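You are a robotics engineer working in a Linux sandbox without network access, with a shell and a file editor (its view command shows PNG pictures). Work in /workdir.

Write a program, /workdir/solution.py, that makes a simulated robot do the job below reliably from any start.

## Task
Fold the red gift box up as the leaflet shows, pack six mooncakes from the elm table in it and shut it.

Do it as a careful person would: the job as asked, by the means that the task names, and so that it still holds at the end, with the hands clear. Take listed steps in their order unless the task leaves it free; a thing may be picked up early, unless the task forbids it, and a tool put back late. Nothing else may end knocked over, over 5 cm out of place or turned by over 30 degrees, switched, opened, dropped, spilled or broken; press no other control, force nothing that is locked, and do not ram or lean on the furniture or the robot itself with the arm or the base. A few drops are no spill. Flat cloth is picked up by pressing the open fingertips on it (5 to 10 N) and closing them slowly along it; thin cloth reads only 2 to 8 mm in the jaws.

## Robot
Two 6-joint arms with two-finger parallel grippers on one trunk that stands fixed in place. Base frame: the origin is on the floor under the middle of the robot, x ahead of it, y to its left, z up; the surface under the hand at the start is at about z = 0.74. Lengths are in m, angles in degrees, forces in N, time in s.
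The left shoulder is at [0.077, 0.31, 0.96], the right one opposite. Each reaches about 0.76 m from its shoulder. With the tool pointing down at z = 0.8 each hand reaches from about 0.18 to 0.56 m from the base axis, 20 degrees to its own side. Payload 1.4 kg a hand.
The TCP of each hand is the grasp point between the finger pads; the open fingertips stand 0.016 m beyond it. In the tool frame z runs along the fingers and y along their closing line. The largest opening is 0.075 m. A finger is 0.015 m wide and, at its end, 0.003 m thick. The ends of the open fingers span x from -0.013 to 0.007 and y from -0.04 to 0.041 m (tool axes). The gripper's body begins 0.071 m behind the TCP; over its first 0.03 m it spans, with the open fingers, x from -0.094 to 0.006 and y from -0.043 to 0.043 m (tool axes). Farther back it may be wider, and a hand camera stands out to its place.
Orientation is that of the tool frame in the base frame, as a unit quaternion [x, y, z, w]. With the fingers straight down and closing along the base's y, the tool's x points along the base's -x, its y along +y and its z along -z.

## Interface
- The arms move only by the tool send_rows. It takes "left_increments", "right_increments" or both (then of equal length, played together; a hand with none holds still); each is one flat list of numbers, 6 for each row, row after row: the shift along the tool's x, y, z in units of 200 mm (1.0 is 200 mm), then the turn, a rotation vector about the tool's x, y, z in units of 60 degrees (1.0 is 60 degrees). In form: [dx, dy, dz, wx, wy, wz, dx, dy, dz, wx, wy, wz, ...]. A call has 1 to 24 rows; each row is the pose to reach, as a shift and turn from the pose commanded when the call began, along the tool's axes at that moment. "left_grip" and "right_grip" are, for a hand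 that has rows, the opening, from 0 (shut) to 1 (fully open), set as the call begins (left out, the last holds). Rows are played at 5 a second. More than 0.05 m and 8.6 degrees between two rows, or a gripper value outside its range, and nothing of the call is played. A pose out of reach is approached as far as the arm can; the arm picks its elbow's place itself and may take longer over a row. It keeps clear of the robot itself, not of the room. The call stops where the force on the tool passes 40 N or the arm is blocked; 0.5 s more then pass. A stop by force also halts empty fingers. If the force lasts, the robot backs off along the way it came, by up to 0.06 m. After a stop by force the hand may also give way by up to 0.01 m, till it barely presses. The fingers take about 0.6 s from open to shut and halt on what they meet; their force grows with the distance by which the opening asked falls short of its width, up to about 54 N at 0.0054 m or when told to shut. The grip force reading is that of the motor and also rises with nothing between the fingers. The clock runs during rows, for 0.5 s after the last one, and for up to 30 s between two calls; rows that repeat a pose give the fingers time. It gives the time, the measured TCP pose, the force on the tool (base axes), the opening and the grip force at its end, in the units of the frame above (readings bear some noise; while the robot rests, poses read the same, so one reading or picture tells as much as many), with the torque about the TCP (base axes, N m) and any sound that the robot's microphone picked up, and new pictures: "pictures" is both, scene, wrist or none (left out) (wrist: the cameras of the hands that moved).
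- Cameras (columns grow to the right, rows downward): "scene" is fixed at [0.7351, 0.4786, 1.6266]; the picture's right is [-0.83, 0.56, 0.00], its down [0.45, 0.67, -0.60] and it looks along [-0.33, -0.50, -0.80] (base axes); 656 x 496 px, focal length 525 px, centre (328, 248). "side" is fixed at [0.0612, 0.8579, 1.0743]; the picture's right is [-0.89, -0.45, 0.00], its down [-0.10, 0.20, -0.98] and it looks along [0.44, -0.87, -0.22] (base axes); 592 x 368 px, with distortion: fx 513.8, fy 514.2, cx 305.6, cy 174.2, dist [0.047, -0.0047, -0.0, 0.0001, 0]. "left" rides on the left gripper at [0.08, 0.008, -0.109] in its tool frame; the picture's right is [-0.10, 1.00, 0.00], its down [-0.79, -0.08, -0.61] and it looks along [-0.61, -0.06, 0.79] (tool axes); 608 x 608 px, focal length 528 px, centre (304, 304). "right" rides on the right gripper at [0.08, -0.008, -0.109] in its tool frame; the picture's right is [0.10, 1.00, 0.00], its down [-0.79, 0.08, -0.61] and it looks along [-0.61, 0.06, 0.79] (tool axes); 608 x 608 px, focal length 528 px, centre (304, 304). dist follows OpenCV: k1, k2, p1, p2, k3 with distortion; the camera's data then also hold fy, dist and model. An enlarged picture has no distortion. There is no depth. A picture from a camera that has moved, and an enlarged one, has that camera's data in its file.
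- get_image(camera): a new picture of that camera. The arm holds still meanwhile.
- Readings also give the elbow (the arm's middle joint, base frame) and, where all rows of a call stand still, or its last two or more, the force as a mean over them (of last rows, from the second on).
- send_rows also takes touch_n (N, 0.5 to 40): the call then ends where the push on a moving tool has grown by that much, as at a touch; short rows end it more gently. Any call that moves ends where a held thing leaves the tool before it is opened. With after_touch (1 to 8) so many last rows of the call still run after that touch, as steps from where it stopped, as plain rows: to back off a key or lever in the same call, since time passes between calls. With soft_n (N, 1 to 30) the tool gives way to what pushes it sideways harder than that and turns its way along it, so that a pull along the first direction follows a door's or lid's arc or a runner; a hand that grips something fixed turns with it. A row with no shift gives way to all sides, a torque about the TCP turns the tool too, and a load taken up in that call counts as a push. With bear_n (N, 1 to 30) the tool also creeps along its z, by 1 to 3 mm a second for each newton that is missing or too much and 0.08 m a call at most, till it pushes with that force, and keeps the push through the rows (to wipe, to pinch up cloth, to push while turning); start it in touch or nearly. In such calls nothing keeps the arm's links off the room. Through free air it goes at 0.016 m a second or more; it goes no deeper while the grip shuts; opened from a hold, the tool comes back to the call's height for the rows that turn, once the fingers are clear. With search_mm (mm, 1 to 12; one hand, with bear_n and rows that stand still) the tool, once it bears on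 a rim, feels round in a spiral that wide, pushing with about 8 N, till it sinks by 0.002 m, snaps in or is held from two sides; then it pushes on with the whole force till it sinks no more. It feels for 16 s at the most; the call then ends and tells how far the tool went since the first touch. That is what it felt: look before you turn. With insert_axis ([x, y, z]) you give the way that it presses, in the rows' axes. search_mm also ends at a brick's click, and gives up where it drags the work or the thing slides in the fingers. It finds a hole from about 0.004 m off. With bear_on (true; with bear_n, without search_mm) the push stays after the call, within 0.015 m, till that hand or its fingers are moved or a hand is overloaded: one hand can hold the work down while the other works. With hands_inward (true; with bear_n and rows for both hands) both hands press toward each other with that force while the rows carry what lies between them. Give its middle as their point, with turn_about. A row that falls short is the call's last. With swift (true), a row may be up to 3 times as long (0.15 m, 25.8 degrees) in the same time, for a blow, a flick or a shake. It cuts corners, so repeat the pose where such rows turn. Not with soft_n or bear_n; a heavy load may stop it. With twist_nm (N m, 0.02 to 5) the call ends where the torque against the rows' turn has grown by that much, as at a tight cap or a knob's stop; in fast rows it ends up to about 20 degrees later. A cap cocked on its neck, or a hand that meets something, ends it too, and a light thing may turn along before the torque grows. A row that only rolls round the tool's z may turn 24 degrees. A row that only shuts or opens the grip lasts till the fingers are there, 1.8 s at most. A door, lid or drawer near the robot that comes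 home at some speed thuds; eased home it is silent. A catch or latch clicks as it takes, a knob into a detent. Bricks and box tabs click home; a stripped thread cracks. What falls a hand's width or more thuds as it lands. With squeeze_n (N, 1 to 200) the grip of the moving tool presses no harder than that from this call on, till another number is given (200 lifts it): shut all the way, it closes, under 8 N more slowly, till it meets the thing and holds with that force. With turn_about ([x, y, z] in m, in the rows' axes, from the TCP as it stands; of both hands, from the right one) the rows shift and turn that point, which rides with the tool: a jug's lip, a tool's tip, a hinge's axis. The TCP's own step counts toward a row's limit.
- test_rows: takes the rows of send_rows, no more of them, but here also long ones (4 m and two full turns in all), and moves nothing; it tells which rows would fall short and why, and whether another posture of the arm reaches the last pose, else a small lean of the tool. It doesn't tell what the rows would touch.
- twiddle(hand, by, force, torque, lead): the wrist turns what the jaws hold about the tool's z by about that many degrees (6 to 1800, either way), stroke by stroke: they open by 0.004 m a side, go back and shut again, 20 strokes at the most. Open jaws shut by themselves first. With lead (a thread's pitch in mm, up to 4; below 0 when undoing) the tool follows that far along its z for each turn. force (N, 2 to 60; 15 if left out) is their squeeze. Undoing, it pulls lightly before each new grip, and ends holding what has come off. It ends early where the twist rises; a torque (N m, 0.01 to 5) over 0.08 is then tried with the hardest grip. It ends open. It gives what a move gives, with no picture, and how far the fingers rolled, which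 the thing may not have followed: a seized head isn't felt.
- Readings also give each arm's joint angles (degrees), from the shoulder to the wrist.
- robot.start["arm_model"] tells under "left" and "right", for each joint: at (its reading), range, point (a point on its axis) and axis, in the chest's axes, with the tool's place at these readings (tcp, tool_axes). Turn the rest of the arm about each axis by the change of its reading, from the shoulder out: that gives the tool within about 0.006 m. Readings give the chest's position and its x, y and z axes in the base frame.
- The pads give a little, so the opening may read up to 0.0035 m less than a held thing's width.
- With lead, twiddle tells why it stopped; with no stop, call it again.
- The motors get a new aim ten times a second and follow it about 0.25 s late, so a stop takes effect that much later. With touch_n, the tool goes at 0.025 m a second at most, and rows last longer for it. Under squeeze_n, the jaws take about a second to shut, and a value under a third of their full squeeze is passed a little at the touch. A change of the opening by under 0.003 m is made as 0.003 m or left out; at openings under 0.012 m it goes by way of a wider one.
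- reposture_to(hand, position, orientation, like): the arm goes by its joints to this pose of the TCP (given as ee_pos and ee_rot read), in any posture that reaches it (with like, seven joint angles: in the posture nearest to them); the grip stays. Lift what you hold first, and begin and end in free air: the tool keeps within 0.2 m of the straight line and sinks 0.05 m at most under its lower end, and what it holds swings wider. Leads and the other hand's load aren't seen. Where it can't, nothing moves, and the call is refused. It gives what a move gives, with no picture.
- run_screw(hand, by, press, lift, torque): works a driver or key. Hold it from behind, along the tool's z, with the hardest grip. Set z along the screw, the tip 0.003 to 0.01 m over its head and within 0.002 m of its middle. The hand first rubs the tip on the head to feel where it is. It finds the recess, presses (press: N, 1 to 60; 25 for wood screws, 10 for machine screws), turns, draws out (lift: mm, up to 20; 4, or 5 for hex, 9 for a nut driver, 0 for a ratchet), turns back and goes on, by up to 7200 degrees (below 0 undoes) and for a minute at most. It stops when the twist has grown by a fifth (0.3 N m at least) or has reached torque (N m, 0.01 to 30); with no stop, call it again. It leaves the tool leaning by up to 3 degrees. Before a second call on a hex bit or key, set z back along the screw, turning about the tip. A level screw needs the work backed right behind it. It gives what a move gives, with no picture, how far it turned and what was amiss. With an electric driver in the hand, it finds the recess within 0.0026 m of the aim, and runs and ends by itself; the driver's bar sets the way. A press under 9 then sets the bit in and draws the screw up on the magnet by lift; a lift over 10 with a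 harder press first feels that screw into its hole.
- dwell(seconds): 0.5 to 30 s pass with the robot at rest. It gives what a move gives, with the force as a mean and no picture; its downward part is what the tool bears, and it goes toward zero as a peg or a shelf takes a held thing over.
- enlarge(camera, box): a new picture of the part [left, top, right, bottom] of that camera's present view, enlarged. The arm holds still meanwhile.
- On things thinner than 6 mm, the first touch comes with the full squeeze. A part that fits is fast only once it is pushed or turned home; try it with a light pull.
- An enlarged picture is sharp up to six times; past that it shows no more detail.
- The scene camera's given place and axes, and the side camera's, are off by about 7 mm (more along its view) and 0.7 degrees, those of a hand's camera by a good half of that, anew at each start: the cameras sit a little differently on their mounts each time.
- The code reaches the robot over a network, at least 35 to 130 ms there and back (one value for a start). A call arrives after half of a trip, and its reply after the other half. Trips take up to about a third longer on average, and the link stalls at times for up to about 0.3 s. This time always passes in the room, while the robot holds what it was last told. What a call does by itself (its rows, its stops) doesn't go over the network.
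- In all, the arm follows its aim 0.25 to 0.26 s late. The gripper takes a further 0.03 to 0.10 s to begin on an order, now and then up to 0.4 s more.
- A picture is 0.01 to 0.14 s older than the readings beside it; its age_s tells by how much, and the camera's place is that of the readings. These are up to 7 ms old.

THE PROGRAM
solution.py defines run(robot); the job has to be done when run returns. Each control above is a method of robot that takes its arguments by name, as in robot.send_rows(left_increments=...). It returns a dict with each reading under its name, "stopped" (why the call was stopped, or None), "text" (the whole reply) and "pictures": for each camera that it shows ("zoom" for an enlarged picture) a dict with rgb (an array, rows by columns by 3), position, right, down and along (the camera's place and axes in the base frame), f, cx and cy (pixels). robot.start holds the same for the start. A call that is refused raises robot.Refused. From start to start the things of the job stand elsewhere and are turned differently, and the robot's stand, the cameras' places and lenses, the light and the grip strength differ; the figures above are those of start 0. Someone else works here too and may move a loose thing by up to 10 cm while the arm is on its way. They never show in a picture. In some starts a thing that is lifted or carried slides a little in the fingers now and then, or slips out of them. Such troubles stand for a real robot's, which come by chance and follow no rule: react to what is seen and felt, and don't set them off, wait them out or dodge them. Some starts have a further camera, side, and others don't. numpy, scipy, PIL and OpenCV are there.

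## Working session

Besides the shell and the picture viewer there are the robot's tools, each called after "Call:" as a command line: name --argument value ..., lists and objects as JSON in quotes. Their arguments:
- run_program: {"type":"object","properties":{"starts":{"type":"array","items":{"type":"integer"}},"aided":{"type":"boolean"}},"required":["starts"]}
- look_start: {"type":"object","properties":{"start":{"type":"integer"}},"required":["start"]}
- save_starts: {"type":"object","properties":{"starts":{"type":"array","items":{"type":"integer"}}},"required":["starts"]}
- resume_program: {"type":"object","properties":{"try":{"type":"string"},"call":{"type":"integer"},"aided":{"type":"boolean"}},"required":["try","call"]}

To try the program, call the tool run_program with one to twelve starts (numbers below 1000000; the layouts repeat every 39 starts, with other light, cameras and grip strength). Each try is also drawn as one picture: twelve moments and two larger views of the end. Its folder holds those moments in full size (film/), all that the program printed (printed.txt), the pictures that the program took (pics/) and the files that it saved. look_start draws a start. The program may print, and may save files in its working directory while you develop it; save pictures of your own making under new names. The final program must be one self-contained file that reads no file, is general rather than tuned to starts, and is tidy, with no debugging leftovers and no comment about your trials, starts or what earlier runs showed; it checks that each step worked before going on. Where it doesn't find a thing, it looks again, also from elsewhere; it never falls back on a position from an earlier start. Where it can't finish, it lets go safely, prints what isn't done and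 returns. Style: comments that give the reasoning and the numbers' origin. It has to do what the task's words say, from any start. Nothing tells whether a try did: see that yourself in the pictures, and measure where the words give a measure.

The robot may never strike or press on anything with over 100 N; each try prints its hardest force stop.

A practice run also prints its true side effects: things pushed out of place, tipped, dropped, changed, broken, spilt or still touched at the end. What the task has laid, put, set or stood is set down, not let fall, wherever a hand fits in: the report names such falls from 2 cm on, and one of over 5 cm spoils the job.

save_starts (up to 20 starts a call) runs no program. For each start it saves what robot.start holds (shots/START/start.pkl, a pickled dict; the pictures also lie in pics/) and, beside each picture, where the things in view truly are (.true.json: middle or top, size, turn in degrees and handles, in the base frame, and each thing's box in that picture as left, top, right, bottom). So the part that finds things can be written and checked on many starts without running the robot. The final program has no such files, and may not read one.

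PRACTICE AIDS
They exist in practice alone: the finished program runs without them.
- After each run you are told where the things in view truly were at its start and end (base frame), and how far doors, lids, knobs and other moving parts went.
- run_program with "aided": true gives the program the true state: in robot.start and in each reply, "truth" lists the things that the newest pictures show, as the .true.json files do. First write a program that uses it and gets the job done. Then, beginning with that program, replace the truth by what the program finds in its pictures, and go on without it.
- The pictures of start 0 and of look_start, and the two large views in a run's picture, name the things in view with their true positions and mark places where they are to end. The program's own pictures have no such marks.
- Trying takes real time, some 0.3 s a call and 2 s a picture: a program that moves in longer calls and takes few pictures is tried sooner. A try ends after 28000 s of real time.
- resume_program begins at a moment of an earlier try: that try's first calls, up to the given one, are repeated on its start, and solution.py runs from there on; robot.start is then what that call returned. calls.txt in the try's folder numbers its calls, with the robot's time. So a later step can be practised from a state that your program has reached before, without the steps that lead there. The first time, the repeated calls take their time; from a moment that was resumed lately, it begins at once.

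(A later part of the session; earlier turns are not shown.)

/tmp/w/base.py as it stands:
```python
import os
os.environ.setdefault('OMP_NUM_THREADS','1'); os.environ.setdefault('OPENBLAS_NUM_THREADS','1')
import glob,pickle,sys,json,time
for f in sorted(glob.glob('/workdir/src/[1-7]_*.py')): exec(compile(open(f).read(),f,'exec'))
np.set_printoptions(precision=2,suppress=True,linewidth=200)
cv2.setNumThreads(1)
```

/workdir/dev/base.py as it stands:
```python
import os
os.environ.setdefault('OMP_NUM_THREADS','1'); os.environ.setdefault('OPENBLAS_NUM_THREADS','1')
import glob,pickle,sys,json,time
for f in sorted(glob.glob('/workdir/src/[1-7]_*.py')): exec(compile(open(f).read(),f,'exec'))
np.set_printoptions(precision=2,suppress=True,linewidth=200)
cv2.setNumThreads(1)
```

```bash
cd /workdir; cat dev/o.sh dev/seg.sh; dev/o.sh 092_start0 200 190
```

```text
#!/bin/bash
# o.sh RUNPREFIX [tail lines] [width]
cd /workdir; for d in $(ls -d runs/$1* | sort -V); do echo "=== $d"; tail -n ${2:-200} $d/out.txt | sed 's/; the commanded pose.*//; s/\[real.*//; s/ v[0-9]* [0-9.]*s//; s/stopped in row/row/; s/ (left hand)/L/; s/ (right hand)/R/; s/the held thing left the tool/slip/; s/VISION FAIL/VF/; s/  */ /g' | cut -c1-${3:-170}; done
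#!/bin/bash
# seg.sh RUN FROMCALL TOCALL : calls.log part
awk -v a=$2 -v b=$3 '$1 ~ /^[0-9]+$/ {on=($1>=a && $1<=b)} on && !/get_image|enlarge|   call/' /workdir/runs/$1/calls.log | sed 's/; the commanded pose.*//; s/\[real.*//; s/stopped in row/row/; s/ (left hand)/L/; s/ (right hand)/R/; s/the held thing left the tool/slip/; s/\.\( \|\]\)/\1/g; s/\[ */[/g; s/  */ /g' | cut -c1-${4:-170}
=== runs/092_start0
 calibrate@19 t=34 B(0.503,0.013,145) | err(-1,-0,-0.6) cakes 9+0
RaiseSides@19 0.68 left ((30, 30), 95, 0, 30, -1) (0.02, 35, 270, 0) 
 look@46 t=99 B(0.501,0.018,145) sN51 sF32 | err(-1,1,-0.1) cakes 10+0
sN@46 0.93 right (147, 0, 35, -1) 
 look@62 t=141 B(0.501,0.014,145) sN76 sF32 | err(0,1,-0.4) cakes 9+0
sN@62 0.93 right (147, 0, 35, -1) 
 look@77 t=179 B(0.499,0.010,144) sN78 sF32 | err(0,2,-0.5) cakes 10+0
sF@77 0.66 right (140, 0, -35, 1) 
 look@93 t=218 B(0.508,0.012,144) sN78 sF83 | err(1,2,-0.6) cakes 10+0
beN@93 0.92 left (0, 1, 0) (0.22, 30, 0, 180) 
 look@109 t=260 B(0.508,0.012,144) sN78 sF83 beN86 | err(1,2,-0.6) cakes 10+0
Carry@109 1.03 left (('side', 1), 0, 0, 1) -> (0.42,0.00,164) 
 look@122 t=284 B(0.421,0.003,164) sN78 sF83 beN86 | err(2,2,-0.3) cakes 11+0
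beF@122 0.75 right (12, 1, 0) (-0.135, 30, 120, 0) 
 look@138 t=328 B(0.420,0.002,164) sN78 sF83 beN86 beF85 | err(2,2,-0.4) cakes 11+0
feN@138 1.03 left (0, -1, 0) (0.16, 0, 210, 0) 
 look@154 t=365 B(0.420,0.002,164) sN78 sF83 feN80 beN86 beF85 | err(3,3,-0.4) STALE? ri=-12 VF cakes 11+0
feF@154 0.76 left (36, -1, 34) (0.16, 0, 180, 0) 
 look@170 t=402 B(0.425,0.002,162) sN78 sF82 feN80 feF80 beN86 beF85 | err(2,2,-0.8) cakes 11+0
CreaseRim@170 0.93 left (12, -0.018, 30, -1) (0.04, 30, 270, 0) 
 look@199 t=462 B(0.428,-0.003,162) fr23 ri60 in4 sN76 sF79 feN79 feF80 beN86 beF85 | err(3,2,-0.1) in+9 cakes 9+0
RollFront@199 0.75 left (35, -1) (0.05, 0, 150, 0) 
 call 225 row 13L: the arm was blocked
 TROUBLE@225 row 13L: the arm was blocked
 look@231 t=525 B(0.423,-0.009,164) fr52 ri61 in33 sN78 sF83 feN80 feF82 beN86 beF85 | err(3,1,-0.0) feN+5 STALE? in=54 VF cakes 11+0
RollFront@231 0.63 left (20, -1) (0.05, 0, 180, 0) 
 call 245 row 3L: slip
 call 248 row 1L: slip
 call 251 row 2L: slip
 call 261 row 5L: slip
 look@268 t=593 B(0.415,-0.001,164) fr90 ri70 in108 sN88 sF88 feN90 feF90 beN86 beF85 | err(3,2,-0.3) feN-8 cakes 11+0
LockFront@268 0.95 left (20, -1, 0) 
 call 274 click, click
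 look@281 t=616 B(0.416,-0.000,164) fr89 ri80 in98 sN88 sF88 feN90 feF90 beN86 beF85 | err(3,2,-0.5) feN-8 cakes 11+0
Carry@281 0.98 left ('front', 0, 20, -1) -> (0.42,0.03,172) 
 look@292 t=634 B(0.420,0.024,172) fr89 ri80 in99 sN88 sF88 feN90 feF90 beN86 beF85 | err(2,2,-0.5) feN-8 ri-11 STALE? in=52 VF cakes 10+0
LiftLid@292 0.79 right (14, 0, -30, 1) (0.02, 30, 90, 0) 
 look@315 t=680 B(0.421,0.023,173) fr89 ri80 in99 ba32 li18 fl4 sN88 sF88 feN90 feF90 beN87 beF87 | err(4,3,-0.5) feN-8 cakes 8+0
Carry@315 1.02 left ('front', 0, 0, -1) -> (0.42,0.06,156) 
 look@326 t=703 B(0.418,0.061,156) fr89 ri80 in98 ba32 li17 fl4 sN88 sF88 feN90 feF90 beN87 beF87 | err(2,3,-0.1) feN-6 cakes 8+0
Carry@326 1.02 left ('front', 0, 0, -1) -> (0.42,0.09,140) 
 look@337 t=725 B(0.421,0.090,140) fr89 ri80 in99 ba32 li17 fl4 sN88 sF88 feN90 feF90 beN87 beF87 | err(2,3,-0.9) feN-7 cakes 8+0
wF@337 0.57 right (45, 1, 0, 0) (0, -1, 0) 
 look@355 t=762 B(0.422,0.091,140) fr89 ri80 in99 ba32 li18 fl4 sN88 sF88 feN90 feF90 beN87 beF87 wF86 | err(2,4,-0.9) feN-7 STALE? ri=94 VF cakes 8+0
Carry@355 1.01 left ('front', 0, 0, -1) -> (0.42,0.06,164) 
 look@366 t=785 B(0.421,0.062,163) fr89 ri80 in99 ba32 li17 fl4 sN88 sF88 feN90 feF90 beN87 beF87 wF86 | err(3,3,-1.1) ri-12 VF cakes 9+0
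wN@366 0.37 right (45, -1, 50, 0) (0, -1, 0) 
 look@384 t=829 B(0.421,0.062,162) fr89 ri80 in99 ba32 li17 fl4 sN88 sF88 feN90 feF90 beN87 beF87 wN85 wF86 | err(3,4,-0.6) feN-7 cakes 9+0
flap@384 0.51 right (10, -0.04, -20, 1) (0, -1, 0) 
 look@402 t=866 B(0.422,0.064,162) fr89 ri80 in99 ba32 li16 fl70 sN88 sF88 feN90 feF90 beN87 beF87 wN85 wF86 | err(3,3,-0.7) feN-6 ri-12 STALE? ba=12 in=123 VF cakes 9+0
c1@402 0.66 right (18, 165) (18, 150, 0) 
 look@415 t=897 B(0.421,0.064,162) fr89 ri80 in99 ba12 li16 fl70 sN88 sF88 feN90 feF90 beN87 beF87 wN85 wF86 | err(3,3,-0.7) feN-6 ri-9 STALE? in=120 VF cakes 7+1
c2@415 0.63 left (30, 240) (30, 135, 0) 
 look@427 t=925 B(0.422,0.064,162) fr89 ri80 in99 ba12 li16 fl70 sN88 sF88 feN90 feF90 beN87 beF87 wN85 wF86 | err(3,3,-0.7) feN-6 ri-9 STALE? in=119 VF cakes 5+2
c3@427 0.65 left (18, 255) (18, 165, 0) 
 look@440 t=954 B(0.422,0.064,162) fr89 ri80 in99 ba12 li16 fl70 sN88 sF88 feN90 feF90 beN87 beF87 wN85 wF86 | err(3,3,-0.7) feN-6 ri-9 STALE? in=120 VF cakes 3+3
c4@440 0.65 right (18, 255) (18, 225, 0) 
 TROUBLE@442 a cake isn't where it was in ['do:2253']
 look@448 t=968 B(0.422,0.064,162) fr89 ri80 in99 ba12 li16 fl70 sN88 sF88 feN90 feF90 beN87 beF87 wN85 wF86 | err(2,3,-0.7) feN-6 ri-9 STALE? in=119 VF cakes 3+3
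c4@448 0.65 right (18, 240) (18, 225, 0) 
 look@461 t=996 B(0.422,0.064,162) fr89 ri80 in99 ba12 li16 fl70 sN88 sF88 feN90 feF90 beN87 beF87 wN85 wF86 | err(3,3,-0.7) feN-6 ri+11 cakes 2+4
c5@461 0.64 right (18, 105) (18, 225, 0) 
 look@474 t=1027 B(0.422,0.064,162) fr89 ri80 in99 ba12 li16 fl70 sN88 sF88 feN90 feF90 beN87 beF87 wN85 wF86 | err(2,3,-0.7) feN-6 ri+13 VF cakes 1+5
c6@474 0.63 left (18, 120) (18, 225, 0) 
 look@486 t=1051 B(0.422,0.064,162) fr89 ri80 in99 ba12 li16 fl70 sN88 sF88 feN90 feF90 beN87 beF87 wN85 wF86 | err(2,3,-0.8) feN-6 ri+11 cakes 0+6
Carry@486 0.68 left ('front', -0.04, 20, -1) -> (0.39,0.06,172) 
 look@497 t=1073 B(0.394,0.062,172) fr89 ri80 in99 ba12 li16 fl70 sN88 sF88 feN90 feF90 beN87 beF87 wN85 wF86 | err(3,2,-0.0) feN-7 ri+15 in-5 VF cakes 0+6
ShutLid@497 0.27 left (35, -1) (0, 1) 
 call 508 row 6L: slip
 look@523 t=1132 B(0.393,0.064,172) fr89 ri80 in99 ba87 li90 fl88 sN88 sF88 feN90 feF90 beN89 beF89 wN87 wF86 | err(3,3,-0.8) feN-7 wN-4 fl+4 fr-4 cakes 0+6
PressLid@523 1.04 left (0, 240) 
```

```bash
cd /workdir; dev/seg.sh 092_start0 199 281 150; echo; grep -n RollFront runs/092_start32/out.txt | cut -c1-60
```

```text
## look@199 t=462 v3 3.2s B(0.428,-0.003,162) fr23 ri60 in4 sN76 sF79 feN79 feF80 beN86 beF85 | err(3,2,-0.1) in+9 cakes 9+0
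## RollFront@199 0.75 left (35, -1) (0.05, 0, 150, 0) 
200 469 l[16] [3 -150 85] w46 F[0 -1 1] r[16] [0 51 76] w60 F[0 1 1] B(-3,-2,0) 
## glance ('right',) err(3,3,-0.0) in+9 
202 473 r[16] [2 50 -1] w60 F[-1 -0 23] B(-3,-3,0) 
## glance ('left',) err(4,1,-0.6) in+12 ri-5 
204 475 l[5] [-0 -127 31] w46 F[-2 -1 -1] B(-4,-1,1) ri62 fr28 
205 480 l[20] [-0 -62 47] w46 F[-0 -8 -0] B(-4,-1,1) ri57 fr87 feN99 feF96 
206 482 l[7] [-1 -55 44] w46 F[-2 -5 1] B(-4,-1,1) ri62 in8 fr93 feN111 feF108 
207 483 l[3] [-1 -55 44] w46 F[-1 -3 2] B(-4,-1,1) 
208 484 l[6] [-0 -56 41] w46 F[3 -4 9] B(-4,-1,1) ri68 in14 feN114 feF110 
209 486 l[3] [-0 -55 40] w41 F[2 -4 8] B(-4,-1,1) ri73 in12 
210 488 r[8] [2 50 66] w60 F[2 3 -0] B(-4,-1,1) ri75 
211 492 r[16] [80 286 238] w75 F[-1 -0 1] B(-4,-1,1) ri77 in10 sN86 sF86 
212 494 l[8] [1 -56 34] w41 F[4 -3 15] B(-4,-1,1) ri83 in16 sN91 sF90 
213 495 l[3] [1 -56 34] w39 F[3 -3 16] B(-4,-1,1) ri85 
214 496 l[3] [1 -55 35] w38 F[8 -5 21] B(-4,-1,1) 
215 498 l[3] [0 -55 35] w37 F[6 -4 21] B(-4,-1,1) in17 
216 499 l[4] [-2 -54 37] w36 F[10 -3 21] B(-6,0,1) ri82 in22 feN111 feF107 
217 500 l[3] [-8 -54 38] w28 F[6 -1 17] B(-12,3,1) ri77 in32 fr91 feN109 feF99 
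218 501 l[2] [-9 -55 38] w28 F[6 -2 17] B(-12,4,-0) feF95 
219 503 l[3] [-12 -59 30] w17 F[2 -0 11] B(-14,6,-0) ri98 in54 fr89 feN90 feF90 
220 504 l[4] [-8 -63 32] w17 F[0 1 0] B(-9,3,-0) 
221 507 l[10] [-8 -63 32] w17 F[-1 -1 0] B(-9,3,-0) 
222 510 l[13] [-5 -64 31] w15 F[-0 0 6] B(-7,3,1) in59 
223 513 l[13] [-3 -64 29] w15 F[-0 -0 11] B(-7,3,1) 
224 516 l[13] [-1 -64 28] w15 F[-1 -0 18] B(-7,3,1) 
225 520 l[13] [-11 -61 32] w15 F[-1 0 0] B(-12,4,1 t1) row 13L: the arm was blocked
## TROUBLE@225 row 13L: the arm was blocked
226 521 l[3] [-10 -61 33] w24 F[-0 1 2] B(-12,3,1) ri92 in44 sN89 
227 523 l[4] [34 -66 72] w24 F[-2 -1 -1] B(-2,7,3) in33 ri61 feN80 fr52 sN78 feF82 sF83 
228 525 l[10] [238 -187 244] w75 F[1 1 -1] B(-2,7,3) 
## look@231 t=525 v3 3.8s B(0.423,-0.009,164) fr52 ri61 in33 sN78 sF83 feN80 feF82 beN86 beF85 | err(3,1,-0.0) feN+5 STALE? in=54 VISION FAIL cakes 11
## RollFront@231 0.63 left (20, -1) (0.05, 0, 180, 0) 
232 535 l[12] [3 -150 81] w45 F[1 -1 0] r[12] [-0 50 71] w60 F[-1 -1 0] B(0,0,-0) 
## glance ('right',) err(1,1,-0.3) ri+4 
234 538 r[14] [0 50 -1] w60 F[-2 -2 21] B(-1,-1,0) 
## glance ('left',) err(2,1,-0.7) 
236 541 l[5] [-0 -124 31] w45 F[-1 1 -1] B(-2,-2,1) 
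237 545 l[19] [2 -60 48] w45 F[1 -6 0] B(-2,-2,1) ri50 in31 fr92 feN110 feF100 
238 547 l[7] [0 -56 40] w45 F[3 -4 1] B(-2,-2,1) feN103 feF97 
239 548 l[3] [0 -56 40] w45 F[1 -3 2] B(-2,-2,1) fr90 
240 550 l[6] [1 -54 37] w45 F[1 -2 6] B(-2,-2,1) in44 feN105 feF99 
241 551 l[3] [1 -54 37] w42 F[1 -3 5] B(-2,-2,1) 
242 554 r[8] [2 52 71] w60 F[-2 -2 -1] B(-2,-2,1) ri52 feF97 
243 556 r[12] [87 277 242] w75 F[-0 0 -0] B(-2,-2,1) ri55 feN102 sN83 
244 558 l[6] [18 -59 7] w42 F[0 1 4] B(5,-6,2) in49 fr86 ri79 feN89 feF89 sN88 sF88 
245 560 l[3] [17 -60 8] w37 F[-1 -0 0] B(3,-5,2 t6) in56 row 3L: slip
246 561 l[1] [20 -61 6] w37 F[-3 0 5] B(5,-7,2 t6) 
247 562 l[2] [19 -61 4] w37 F[1 -1 7] B(6,-6,1 t1) 
248 563 l[3] [17 -62 5] w34 F[-1 -1 -0] B(3,-5,1 t3) in60 ri81 row 1L: slip
249 564 l[3] [20 -62 4] w34 F[-2 1 7] B(6,-6,1 t3) 
250 566 l[3] [19 -63 3] w34 F[1 1 4] B(6,-6,1) 
251 567 l[3] [15 -63 5] w25 F[-0 -0 -0] B(4,-2,1) in73 fr88 ri84 row 2L: slip
252 568 l[2] [17 -64 4] w25 F[1 0 5] B(4,-3,1) in70 ri86 
253 569 l[2] [16 -65 4] w25 F[3 -0 4] B(4,-3,1) 
254 570 l[3] [15 -66 5] w19 F[1 -1 4] B(3,-2,1) in84 ri82 
255 572 l[3] [7 -71 19] w19 F[-0 0 -1] B(-5,-6,-0 t3) 
256 574 l[10] [7 -71 19] w19 F[-0 0 -2] B(-5,-6,-0 t3) 
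257 577 l[10] [16 -75 12] w18 F[-1 -1 1] B(4,-10,-0 t3) 
258 579 l[10] [21 -75 5] w19 F[-2 0 5] B(7,-10,1) 
259 582 l[10] [22 -76 4] w19 F[-1 1 12] B(7,-10,1) in86 
260 584 l[10] [24 -76 3] w19 F[-2 0 17] B(7,-10,1) 
261 586 l[8] [21 -76 5] w14 F[0 -0 0] B(7,-8,1) fr90 in108 ri70 row 5L: slip
262 588 l[4] [21 -76 5] w14 F[-0 0 -0] B(7,-8,1) 
263 589 l[4] [2 -71 24] w26 F[-3 0 -1] B(7,-8,1) 
264 590 l[3] [17 -71 73] w26 F[-4 1 -1] B(7,-8,1) 
265 593 l[11] [231 -203 240] w75 F[-0 -0 1] B(7,-8,1) 
## look@268 t=593 v3 2.1s B(0.415,-0.001,164) fr90 ri70 in108 sN88 sF88 feN90 feF90 beN86 beF85 | err(3,2,-0.3) feN-8 cakes 11+0
## LockFront@268 0.95 left (20, -1, 0) 
269 598 l[11] [4 -69 78] w26 F[1 -0 -0] B(-3,-2,0) 
## glance ('left',) err(3,1,-0.5) ri+11 in-10 feN-8 feF-8 
271 600 l[4] [-1 -69 29] w26 F[0 -0 1] B(-3,-1,0) 
272 604 l[10] [-1 -70 27] w9 F[-0 1 -0] B(-3,-2,0) in110 
273 606 l[10] [0 -70 27] w9 F[1 -0 5] B(-3,-2,0) ri73 in108 
274 609 l[10] [1 -71 25] w9 F[1 -0 12] B(-3,-2,0) ri80 in100 click, click
275 611 l[7] [-1 -70 24] w14 F[0 0 0] B(-3,-2,0) in98 
276 612 l[3] [-1 -71 24] w26 F[-3 -0 -0] B(-3,-2,0) 
277 613 l[3] [14 -72 73] w26 F[-2 -0 -1] B(-3,-2,0) 
278 616 l[10] [219 -196 242] w75 F[-2 -1 1] r[10] [77 284 241] w75 F[-0 1 0] B(-3,-2,0) 
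## look@281 t=616 v3 3.2s B(0.416,-0.000,164) fr89 ri80 in98 sN88 sF88 feN90 feF90 beN86 beF85 | err(3,2,-0.5) feN-8 cakes 11+0
## Carry@281 0.98 left ('front', 0, 20, -1) -> (0.42,0.03,172) 

26:RollFront@224 0.93 left (20, -1) (0.05, 30, 270, 0)  [rea
30:RollFront@273 0.93 left (20, -1) (0.05, 30, 270, 0)  [rea
35:RollFront@309 0.92 left (20, -1) (0.05, 30, 270, 0)  [rea
38:RollFront@343 0.93 left (20, -1) (0.05, 30, 270, 0)  [rea
42:RollFront@378 0.93 left (20, -1) (0.05, 30, 270, 0)  [rea
```

```bash
cd /workdir; dev/o.sh 092_start32 200 150 | sed -n 1,70p | cut -c1-140; cat dev/study2.py
```

```text
=== runs/092_start32
 calibrate@19 t=29 B(0.420,0.037,181) | err(2,-0,0.1) cakes 9+0
RaiseSides@19 0.81 right ((38, 22), 115, 0, 30, -1) (-0.045, 35, 90, 0) 
 look@46 t=94 B(0.424,0.035,181) sN62 sF28 | err(2,-0,0.3) in-5 ri+6 cakes 9+0
Carry@46 1.03 left (('side', 1), 0, 0, 1) -> (0.42,0.06,164) 
 look@59 t=126 B(0.427,0.061,164) sN62 sF28 | err(2,0,0.5) in-4 ri+4 cakes 8+0
sN@59 0.93 right (147, 0, 35, -1) 
 look@74 t=164 B(0.424,0.060,163) sN74 sF28 | err(3,1,-0.0) in-7 ri+8 cakes 9+0
sN@74 0.93 right (147, 0, 35, -1) 
 look@89 t=201 B(0.422,0.058,163) sN78 sF28 | err(3,1,-0.3) in-9 ri+11 cakes 8+0
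sF@89 0.65 right (140, 0.045, -20, 1) 
 look@105 t=238 B(0.425,0.060,163) sN78 sF83 | err(4,1,-0.2) in-8 ri+10 cakes 8+0
Carry@105 1.04 left (('side', 1), 0, 0, 1) -> (0.45,0.06,180) 
 look@118 t=269 B(0.451,0.055,179) sN78 sF83 | err(4,-1,0.0) in-5 ri+7 cakes 8+0
beN@118 0.86 right (0, 1, 34) (-0.135, 0, 180, 0) 
 look@134 t=309 B(0.449,0.054,179) sN77 sF83 beN87 | err(4,-0,0.6) in-5 ri+5 cakes 9+0
Carry@134 1.03 right (('side', 1), 0, 0, -1) -> (0.39,0.03,164) 
 look@147 t=333 B(0.393,0.027,164) sN78 sF82 beN87 | err(5,1,-0.0) cakes 10+0
beF@147 0.84 right (12, 1, 0) (-0.135, 15, 60, 180) 
 look@163 t=373 B(0.393,0.027,164) sN78 sF83 beN87 beF86 | err(6,2,-0.0) cakes 10+0
feN@163 0.95 left (0, -1, 0) (0.16, 0, 210, 0) 
 look@179 t=413 B(0.392,0.027,164) sN78 sF83 feN80 beN87 beF86 | err(6,2,-0.0) ri+6 cakes 10+0
feF@179 0.87 left (24, -1, 18) (0.16, 0, 180, 0) 
 look@195 t=451 B(0.393,0.027,164) sN78 sF82 feN80 feF80 beN87 beF86 | err(6,1,-0.2) cakes 10+0
CreaseRim@195 0.93 left (12, -0.018, 30, -1) (0.04, 30, 270, 0) 
 look@224 t=509 B(0.395,0.025,163) fr26 ri58 sN76 sF80 feN79 feF80 beN87 beF86 | err(7,1,0.3) in+12 ri-6 cakes 10+0
RollFront@224 0.93 left (20, -1) (0.05, 30, 270, 0) 
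 look@257 t=570 B(0.384,0.043,165) fr52 ri58 in38 sN78 sF89 feN80 feF89 beN87 beF86 | err(6,-6,0.8) feN-39 in+64 ri+28 fr+6 STALE? beN=74 VF
beF@257 0.88 left (24, 1, 18) (0.22, 15, 330, 180) 
 look@273 t=612 B(0.381,0.037,164) fr52 ri58 in38 sN78 sF82 feN79 feF81 beN87 beF86 | err(7,1,0.4) feN-10 cakes 8+0
RollFront@273 0.93 left (20, -1) (0.05, 30, 270, 0) 
 call 289 row 1L: slip
 call 292 row 2L: slip
 call 295 row 2L: slip
 look@309 t=677 B(0.371,0.063,163) fr53 ri56 in55 sN82 sF88 feN81 feF89 beN86 beF86 | err(7,1,0.4) feN-38 VF cakes 9+0
RollFront@309 0.92 left (20, -1) (0.05, 30, 270, 0) 
 call 329 row 1L: slip
 look@343 t=738 B(0.366,0.079,164) fr53 ri56 in58 sN83 sF88 feN82 feF89 beN86 beF86 | err(8,1,-0.3) feN-43 in+19 ri-17 VF cakes 9+0
RollFront@343 0.93 left (20, -1) (0.05, 30, 270, 0) 
 call 361 row 2L: slip
 call 364 row 1L: slip
 look@378 t=801 B(0.363,0.092,164) fr53 ri56 in58 sN84 sF88 feN82 feF89 beN86 beF86 | err(8,2,-0.0) feN-45 in+20 ri-18 VF cakes 9+0
RollFront@378 0.93 left (20, -1) (0.05, 30, 270, 0) 
 call 397 row 2L: slip
 look@412 t=864 B(0.345,0.100,165) fr89 ri77 in102 sN88 sF88 feN90 feF90 beN86 beF86 | err(8,3,-0.3) feN-6 fr-6 feF-7 cakes 9+0
LockFront@412 1.05 left (0, -1, 0) 
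 look@427 t=888 B(0.344,0.097,165) fr89 ri79 in100 sN88 sF88 feN90 feF90 beN86 beF86 | err(8,2,-0.2) feN-7 ri-8 fr-6 cakes 9+0
LockFront@427 1.03 left (0, -1, 0.05) 
 call 435 click, click
 look@442 t=912 B(0.343,0.094,165) fr89 ri80 in99 sN88 sF88 feN90 feF90 beN86 beF86 | err(9,3,-0.2) feN-6 ri-10 fr-6 cakes 9+0
Carry@442 1.04 left ('front', 0, 0, -1) -> (0.42,0.03,180) 
 look@453 t=930 B(0.417,0.027,180) fr89 ri80 in99 sN88 sF88 feN90 feF90 beN86 beF86 | err(9,1,-0.5) feN-8 ri-11 fr-5 cakes 9+0
LiftLid@453 0.80 right (14, 0.04, -30, 1) (0.02, 30, 90, 0) 
 look@476 t=973 B(0.418,0.025,181) fr89 ri80 in99 ba32 li18 fl4 sN88 sF88 feN90 feF90 beN87 beF87 | err(9,1,-0.4) feN-9 ri-9 fr-9 cakes 8+0
Carry@476 1.04 left ('front', 0, 0, -1) -> (0.39,0.06,140) 
 look@487 t=998 B(0.389,0.054,140) fr89 ri79 in100 ba32 li17 fl4 sN88 sF88 feN90 feF90 beN87 beF87 | err(7,7,0.0) feN-6 ri-5 STALE? in=115 V
Carry@487 1.03 left ('front', 0, 0, -1) -> (0.39,0.09,140) 
 look@498 t=1019 B(0.380,0.084,140) fr89 ri79 in100 ba32 li17 fl4 sN88 sF88 feN90 feF90 beN87 beF87 | err(7,7,-0.0) feN-4 ri-8 cakes 10+0
wF@498 0.65 right (45, 1, 0, 0) (0, -1, 0) 
 look@516 t=1056 B(0.379,0.085,140) fr89 ri78 in101 ba32 li17 fl4 sN88 sF88 feN90 feF90 beN87 beF87 wF86 | err(8,6,-0.1) feN-4 ri-7 cakes 9+
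Carry@516 1.03 left ('front', 0, 0, -1) -> (0.42,0.03,156) 
 look@527 t=1077 B(0.420,0.030,156) fr89 ri78 in101 ba32 li17 fl4 sN88 sF88 feN90 feF90 beN87 beF87 wF86 | err(9,4,-0.3) feN-7 ri-9 cakes 9+
wN@527 0.43 right (45, -1, 50, 0) (0, -1, 0) 
import sys; args=sys.argv[1:]; sys.argv=sys.argv[:1]
__name__='x'
exec(open('/workdir/dev/mock.py').read())
c=Cell(Fake(32)); c.room.end=-.434; c.room.edge=.2
N,F=NEAR,FAR
S={('side',N):85,('side',F):85}; E={(e,s):a for e,a in (('back ear',85),('front ear',78)) for s in (N,F)}; FR=dict(front=90,rim=80,inner=98); L=dict(back=31,lid=22); W={('wing',N):85,('wing',F):85}
T=[('raise',{},lambda:RaiseSides(c)),('sN',{('side',N):50,('side',F):25},lambda:FoldSide(c,('side',N))),('sF',{('side',N):85,('side',F):25},lambda:FoldSide(c,('side',F))),
 ('beN',S,lambda:FoldEar(c,('back ear',N))),('beF',S,lambda:FoldEar(c,('back ear',F))),('feN',S,lambda:FoldEar(c,('front ear',N))),('feF',S,lambda:FoldEar(c,('front ear',F))),
 ('rim',{**S,**E},lambda:CreaseRim(c)),('roll',{**S,**E,**dict(front=23,rim=60,inner=3)},lambda:RollFront(c)),('lift',{**S,**E,**FR},lambda:LiftLid(c)),
 ('wF',{**S,**E,**FR,**L},lambda:FoldWing(c,('wing',F))),('wN',{**S,**E,**FR,**L},lambda:FoldWing(c,('wing',N))),('flap',{**S,**E,**FR,**L,**W},lambda:FoldFlap(c)),
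 ('shut',{**S,**E,**FR,**W,'back':31,'lid':5,'flap':70},lambda:ShutLid(c))]
yaws=range(140,213,8)
for name,f,mk in T:
    if args and name not in args: continue
    c.belief['folds']=0; c.belief.expect(f); t=mk(); t0=time.process_time()
    print(name,'   yaw',list(yaws))
    for y in (0,.06,.12):
        print('  y=%.2f '%y+' | '.join('x%.2f '%x+' '.join('%2d'%max(-1,round(10*t.plan(on_table(x,y,w),12)[0])) for w in yaws) for x in (.37,.42,.47)))
    print('   cpu/plan %.3f'%((time.process_time()-t0)/90))
```

```bash
cd /workdir; cp -r src /tmp/src_ctx11; python3 dev/study2.py roll; sed 's/^yaws=/RollFront.together=[(ALL,ALL)]\nyaws=/' dev/study2.py > /tmp/st3.py; python3 /tmp/st3.py roll; cat dev/mock.py; cat src/3_body.py
```

```text
roll    yaw [140, 148, 156, 164, 172, 180, 188, 196, 204, 212]
  y=0.00 x0.37  9  9  9 10 10 10 10  9 -1 -1 | x0.42  9  9  9  9 10 10 10 10  8  4 | x0.47  2  9  9  9 10 10  9  9  9  8
  y=0.06 x0.37  9  9  9  9 10 10 10 10 -1 -1 | x0.42  9  9  9  9 10 10 10  9  9  5 | x0.47 -1  9  9  9  9  9  9  9  9  8
  y=0.12 x0.37  8  8  9  9 10 10 10 10 -1 -1 | x0.42  1  9  9  9  9  9  9  9  9  8 | x0.47 -1  8  9  9  9  9  9  9  9  8
   cpu/plan 0.041
roll    yaw [140, 148, 156, 164, 172, 180, 188, 196, 204, 212]
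  y=0.00 x0.37  5  5  6  6  5  5  7  6 -1 -1 | x0.42  5  5  5  6  6  5  7  6  6  4 | x0.47  2  5  5  6  6  5  7  7  6  4
  y=0.06 x0.37  5  5  5  6  5  5  5  7 -1 -1 | x0.42  5  5  5  5  6  5  5  7  6  5 | x0.47 -1  4  5  5  6  6  5  7  7  5
  y=0.12 x0.37  4  5  5  5  5  5  5  5 -1 -1 | x0.42  1  5  4  5  5  6  5  5  7  5 | x0.47 -1  4  4  5  5  5  5  7  5  4
   cpu/plan 0.059
# kinematic dry run: python3 dev/mock.py 3 5 7 [-v]
exec(open('/workdir/dev/base.py').read())
VERB='-v' in sys.argv
class Fake:
    class Refused(Exception): pass
    def __init__(s,n):
        s.start=pickle.load(open(f'/workdir/shots/{n}/start.pkl','rb'))
        s.T={k:pose(Rotation.from_quat(s.start[k+'_ee_rot']).as_matrix(),s.start[k+'_ee_pos']) for k in SIDES}
        s.w={k:.075 for k in SIDES}; s.t=0; s.calls=0; s.pics=0
        s.things=[t for f in glob.glob(f'/workdir/shots/{n}/pics/*.true.json') for t in json.load(open(f))['things']]
    def reply(s):
        r={'stopped':None,'time':s.t}
        for k in SIDES:
            r[k+'_ee_pos']=s.T[k][:3,3].tolist(); r[k+'_ee_rot']=Rotation.from_matrix(s.T[k][:3,:3]).as_quat().tolist(); r[k+'_width']=s.w[k]; r[k+'_joint angles']=s.start[k+'_joint angles']
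        s.calls+=1
        if s.calls>3000: raise SystemExit('too many calls')
        return r
    def send_rows(s,**a):
        ns=set()
        for k in SIDES:
            if k+'_grip' in a:
                assert k+'_increments' in a, 'grip without rows'
                assert 0<=a[k+'_grip']<=1
                s.w[k]=a[k+'_grip']*.075
            if k+'_increments' in a:
                R=np.reshape(a[k+'_increments'],(-1,6)); ns.add(len(R)); assert 1<=len(R)<=24 and np.isfinite(R).all()
                Ts=pose(Rotation.from_rotvec(R[:,3:]*np.radians(60)).as_matrix(),R[:,:3]*.2)
                st=inverse(np.concatenate([[np.eye(4)],Ts[:-1]]))@Ts
                d,an=length(st[:,:3,3]).max(),np.degrees(length(rotvec(st))).max()
                if d>.05 or an>8.6: print('   !!! ROW LIMIT',d,an)
                s.T[k]=s.T[k]@Ts[-1]
        assert len(ns)==1
        s.t+=ns.pop()*.2+.6
        return s.reply()
    def dwell(s,seconds): s.t+=seconds; return s.reply()
def m_cal(c):
    r=c.robot; b=next(t for t in r.things if t['name']=='red gift box')
    c.belief.box=on_table(*b['centre'][:2],b['yaw'])
    views=[c.belief.admit(View(r.start['pictures'][n],c.hands,n)) for n in ('scene',*SIDES)]
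    c.room.survey(c.belief,views)
    for t in r.things:
        if t['name']=='mooncake':
            p=np.array([*t['centre'][:2],TABLE+CAKE_HEIGHT])
            if all(length(p-o)>.02 for o in c.room.loose): c.room.loose.append(p)
    print('box',b['centre'][:2],b['yaw']%360,'edge %.2f end %.2f'%(c.room.edge,c.room.end),'leaflet x %.2f'%c.room.leaflet[:,0].min(),len(c.room.loose),'cakes')
    m_look(c)
def m_look(c,*a,**k):
    lookouts = {side: c.lookouts(side) for side in sorted(SIDES, key=lambda side: -c.tip(side)[2, 3])}
    c.travel({side: keys[0] for side, keys in lookouts.items()}); c.robot.pics+=3
def m_glance(c,side,*a,**k): c.robot.pics+=1
Cell.calibrate,Cell.look,Cell.glance=m_cal,m_look,m_glance
Cell.check_grip=lambda *a,**k:None
Cell.picture=lambda c,n:None
_admit=Belief.admit
Belief.admit=lambda b,v: v and _admit(b,v)
Room.notice=lambda r,b,v:list(r.loose)
Belief.discover=lambda b,v:1
_push=LockFront.push
def push(s,*a): _push(s,*a); s.cell.clicks=2
LockFront.push=push
_both=Cell.both
def both(c,keys,*a,**k):
    _both(c,keys,*a,**k)
    for side in keys:
        q=c.joints(side,Batch(keys[side][-1:],c.belief.folds),c.belief.box)[0][0]
        c.robot.true=getattr(c.robot,'true',{}); c.robot.true[side]=(c.robot.T[side].copy(),q); c.hands[side].q=q
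Cell.both=both
_upd=Hand.update
def cls(c):
    for s in c.__subclasses__(): yield s; yield from cls(s)
LOG=[]
def wrap(C):
    f=C.__dict__.get('do')
    if not f: return
    def do(s,way,aid):
        t=s.cell.robot.t
        w=way[1] if isinstance(s,Pack) else way
        sc=min(w.score,aid.score if aid else 9)
        LOG.append((s.name,getattr(s,'planned',sc)))
        if VERB: print('  %-22s %5.2f'%(s.name,getattr(s,'planned',sc)),w.side,w.how,'%.2f'%w.score,aid and (aid.how,round(aid.score,2)),'t=%.0f cpu=%.1f'%(t,time.process_time()-C0), ('-> %s %.0f'%(s.goal[:2,3],yaw_of(s.goal)%360)) if hasattr(s,'goal') else '')
        return f(s,way,aid)
    C.do=do
for C in list(cls(Task)): wrap(C)
def wrapplan(C):
    f=C.__dict__['plan']
    def plan(s,box,*a,**k):
        r=f(s,box,*a,**k)
        if np.allclose(box,s.cell.belief.box): s.planned=r[0]
        return r
    C.plan=plan
for C in [Task]+list(cls(Task)):
    if 'plan' in C.__dict__: wrapplan(C)
def short(n): return n if isinstance(n,str) else ''.join(w[0] for w in n[0].split())+'NF'[n[1]<0]
if __name__=='__main__':
  for n in [int(a) for a in sys.argv[1:] if a[0]!='-']:
    print('==',n,end=' '); C0=time.process_time(); LOG.clear()
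    r=Fake(n); run(r)
    print('  ',' '.join('%s:%.1f'%(short(a).replace('cake ','c'),b) if b<.45 else short(a).replace('cake ','c') for a,b in LOG))
    print('   sim %.0f s, %d calls, %d pics, cpu %.0f'%(r.t,r.calls,r.pics,time.process_time()-C0),flush=True)


# ------------------------------------------------------------------------------------------------
# The robot's shape as balls (x, y, z, radius), for choosing poses that touch nothing and for
# masking the arms in pictures. The sizes are the task's, filled in from pictures of the gripper.

TIP = shift(16 * MM * Z)                          # the fingertips' middle in the tool frame
JAWS = 75 * MM
STIFFNESS = np.array([80, 80, 80, 10, 10, 10.0])  # N m per radian that a joint lags its command


def finger_balls():
    """One finger in the tip frame, its inner face at y = 0: a wedge that widens away from the camera."""
    balls = []
    for back in (2, 7, 13, 20, 28, 37, 47, 58, 70):
        radius = np.interp(back, [0, 26, 70], [1.5, 3.8, 11])
        heel = np.interp(back, [0, 46, 61, 70], [-6, -40, -55, -88]) + radius
        count = 2 + int((6 - radius - heel) / (radius + 5))
        balls += [(x, radius, -back, radius) for x in np.linspace(6 - radius, heel, count)]
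    return np.array(balls) * MM


FINGER = finger_balls()
HAND = np.vstack([FINGER, FINGER * [1, -1, 1, 1],
                  MM * grid((-80, -56, -32, -8), (-30, -10, 10, 30), [-96], [15]),  # the palm
                  MM * grid([-44], [0], (-125, -150, -180), [32]),                  # its motor
                  MM * np.array([(10, 0, -160, 12), (36, 0, -152, 12), (62, 0, -144, 12),
                                 (90, 0, -136, 22)])])                              # the camera
JAW_OF = np.repeat([1, -1, 0], [len(FINGER), len(FINGER), len(HAND) - 2 * len(FINGER)])
FINGER_END = (JAW_OF != 0) & (HAND[:, 2] > -22 * MM)
ARM_RADII = np.array([0.032] * 3 + [0.04] * 9)
# Enough of a hand's and an arm's balls for a first choice among many poses.
COARSE = np.r_[0, 12, 20, 26, 31, 35, 36, 48, 56, 62, 67, 71, 72, 75, 84, 87:len(HAND) + len(ARM_RADII)]
BULK = np.array([0, 36, 72, 75, 84, 87, 90, 94])  # fewer still: fingertips, palm, motor and camera
RADII = np.r_[HAND[:, 3], ARM_RADII]
# The robot's own check, which halts arms that near each other, takes the wrists for stouter than they are.
GIRTH = RADII.copy()
GIRTH[len(HAND) + np.array([-5, 2, 3, 4, 5])] = 0.06, 0.06, 0.065, 0.045, 0.045


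def hand_centres(T, width):
    return spread(T, HAND[:, :3] + np.multiply.outer(width, np.outer(JAW_OF / 2, Y)))


def body_centres(chain, q, width):
    """The hand, the wrist's motor, the forearm and the upper arm."""
    T, p, a = chain.forward(q)
    p, a, wrist = np.moveaxis(p, -2, 0), a[..., 4, :], apply(T, chain.wrist_in_tool)
    arm = ([wrist + 0.035 * a, wrist + 0.068 * a, (wrist + 0.05 * a + p[3]) / 2]
           + [p[3] + (p[2] - p[3]) * u for u in (0, 0.2, 0.4, 0.6, 0.8, 1)]
           + [p[2] + (p[1] - p[2]) * u for u in (0.25, 0.5, 0.75)])
    return np.concatenate([hand_centres(T @ TIP, width), np.stack(arm, -2)], -2)


def between(a, b):
    """The gap between two arms, each given by the centres of its balls in any number of poses."""
    a, b = (centres[..., COARSE, :].reshape(-1, 3) for centres in (a, b))
    return (cdist(a, b) - np.resize(GIRTH[COARSE], len(a))[:, None] - np.resize(GIRTH[COARSE], len(b))).min()


def from_trunk(centres):
    """The distance from the beam and the arms' feet, as wide as the robot's own check takes them."""
    x, y, z = np.moveaxis(centres, -1, 0)
    beam = np.hypot(np.maximum(x - 0.162, 0), np.maximum(abs(z - 0.8165) - 0.0415, 0))
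    feet = np.sqrt((x - 0.06) ** 2 + (abs(y) - 0.3) ** 2 + np.maximum(z - 0.96, 0) ** 2) - 0.07
    return np.minimum(beam, feet)


def from_panels(motions, centres):
    """The distance of each centre from each panel."""
    local = spread(inverse(motions), centres[..., None, :, :]).astype(np.float32)
    return np.hypot(np.maximum(beside(local), 0), np.maximum(abs(local[..., 2] - CARD / 2) - CARD / 2, 0))


def from_cakes(centres, cakes):
    """The distance of each centre from the nearest cake; cakes are given by the middles of their tops."""
    offsets = centres[..., None, :] - cakes
    return np.hypot(np.maximum(length(offsets[..., :2]) - CAKE_RADIUS, 0), np.maximum(offsets[..., 2], 0)).min(-1, initial=1)
```

```bash
cd /workdir; grep -h -E "s[NF]1[3-5][0-9]" runs/09[12]*/calls.log | grep -v "^##" | sed 's/\.\( \|\]\)/\1/g; s/\[ */[/g; s/  */ /g' | cut -c1-130 | head -50; dev/seg.sh 092_start0 77 93 150
```

```text
54 109 r[9] [85 -0 10] w2 F[5 2 7] B(-9,-10,1) sN138 beN-3 feN-3 
55 119 dwell {'seconds': 9} sN138 feN-6 beN-6
73 153 l[11] [-88 7 20] w3 F[-1 1 6] B(-22,1,0) sF142 feF-10 beF-10 
74 163 dwell {'seconds': 9} sN82 sF147 feF-27 beF-28
47 97 l[21] [74 -3 14] w2 F[4 -0 6] B(-11,-7,0) sN142 feN-10 beN-10 fr0 sF25 
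48 106 dwell {'seconds': 9} ba2 sN144 sF25 feN-18 beN-18
83 174 l[10] [-84 5 16] w3 F[-1 0 6] B(-13,1,-0) sF144 feF-12 beF-12 fr0 
84 183 dwell {'seconds': 9} sN85 sF147 feF-26 beF-26
53 112 r[11] [78 -3 9] w2 F[3 1 6] B(-3,2,0) sN141 beN-6 feN-6 
54 122 dwell {'seconds': 9} sN142 feN-14 beN-14
66 122 r[11] [79 -7 9] w2 F[3 2 4] B(-10,-9,1) sN141 beN-6 feN-6 
67 131 dwell {'seconds': 9} sN142 feN-13 beN-13
84 165 r[8] [-88 34 22] w3 F[-2 -2 5] B(-19,-9,-1) beF-2 sF138 feF-2 
85 174 dwell {'seconds': 9} sF139 feF-7 beF-7
53 100 l[9] [85 0 7] w2 F[4 -2 4] B(-7,7,-2) sN138 feN-5 beN-5 sF25 
54 109 dwell {'seconds': 9} sN138 sF25 feN-7 beN-7
71 138 l[11] [-87 7 20] w3 F[-1 1 8] B(-17,9,1) sF142 feF-8 beF-8 
72 148 dwell {'seconds': 9} sN81 sF147 feF-27 beF-27
66 135 l[19] [73 -31 15] w3 F[1 -2 6] B(-13,-9,1) sN142 feN-8 fr0 beN-8 sF24 
67 144 dwell {'seconds': 9} sN144 sF24 feN-17 beN-18
69 161 r[12] [68 -14 20] w3 F[3 4 12] B(-24,-11,-1 t5) sN130 ba1 
70 171 dwell {'seconds': 9} sN132
85 201 r[10] [-80 -7 17] w2 F[-1 -2 7] B(-5,-11,1) sF139 beF-3 feF-3 
86 210 dwell {'seconds': 9} sN78 sF140 feF-8 beF-8
132 327 l[11] [-87 -38 20] w4 F[-1 2 5] B(-23,8,-0) feF-4 sF138 beF-4 
133 337 dwell {'seconds': 9} sF141 feF-11 beF-11
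93 217 r[9] [-85 -12 20] w2 F[1 -1 8] B(-16,-11,1) sF140 beF-4 feF-4 
94 226 dwell {'seconds': 9} sN75 sF141 feF-10 beF-10
85 205 l[11] [-90 2 20] w3 F[-1 -0 5] B(-16,-1,2) sF142 feF-7 beF-7 
86 215 dwell {'seconds': 9} sN71 sF147 feF-26 beF-26
69 196 dwell {'seconds': 9} sN131
84 225 r[11] [-86 37 18] w3 F[-2 2 9] B(-8,3,-0) sF142 beF-8 feF-8 
85 234 dwell {'seconds': 9} sN77 sF146 feF-22 beF-22
81 183 r[12] [62 -17 15] w3 F[1 -2 10] B(-34,-14,0 t3) sN130 
82 192 dwell {'seconds': 9} sN131
97 221 r[9] [-83 41 17] w2 F[-0 -1 7] B(-8,-7,0 t1) beF-4 sF139 feF-4 
98 230 dwell {'seconds': 9} sF140 feF-8 beF-8
97 227 l[11] [-87 -41 18] w3 F[-1 1 6] B(-19,6,0) feF-11 sF143 beF-11 ba-0 
98 237 dwell {'seconds': 9} sF147 feF-25 beF-26
53 117 r[11] [63 -51 9] w4 F[1 -1 11] B(-38,-11,1 t1) sN132 
54 126 dwell {'seconds': 9} sN134 sF24
69 156 r[11] [-84 -6 17] w4 F[0 -1 6] B(-13,-6,1) sF141 feF-6 beF-6 
70 165 dwell {'seconds': 9} sN79 sF146 feF-24 beF-25
## look@77 t=179 v3 3.1s B(0.499,0.010,144) sN78 sF32 | err(0,2,-0.5) cakes 10+0
## sF@77 0.66 right (140, 0, -35, 1) 
78 187 r[12] [-117 -0 68] w66 F[1 1 0] B(-0,-2,1) sF24 
## glance ('right',) err(0,2,-0.6) 
80 190 r[13] [-119 1 2] w66 F[-1 -2 9] B(-0,-2,1) 
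81 192 r[4] [-110 1 1] w40 F[-1 -1 13] B(1,-2,1) sF26 
82 193 r[3] [-111 1 9] w22 F[-2 1 14] B(3,-2,1) sF42 
83 194 r[3] [-106 0 18] w11 F[-2 3 17] B(3,-2,1) sF61 
84 198 r[4] [-94 -0 21] w2 F[2 4 18] B(0,-3,1) sF88 
85 201 r[10] [-80 -7 17] w2 F[-1 -2 7] B(-5,-11,1) sF139 beF-3 feF-3 
86 210 dwell {'seconds': 9} sN78 sF140 feF-8 beF-8
87 213 r[9] [-104 -6 27] w2 F[3 5 1] B(-6,-9,1) sF90 beF-1 feF-1 
88 214 r[3] [-104 -6 28] w30 F[-1 -1 0] B(-7,-10,1) sF83 
89 216 r[3] [-98 29 57] w30 F[-2 -1 -1] B(-7,-10,1) 
90 218 l[11] [287 -91 242] w75 F[-0 2 -1] r[11] [-7 315 237] w75 F[-0 -1 1] B(-7,-10,1) 
## look@93 t=218 v3 3.2s B(0.508,0.012,144) sN78 sF83 | err(1,2,-0.6) cakes 10+0
## beN@93 0.92 left (0, 1, 0) (0.22, 30, 0, 180) 
```

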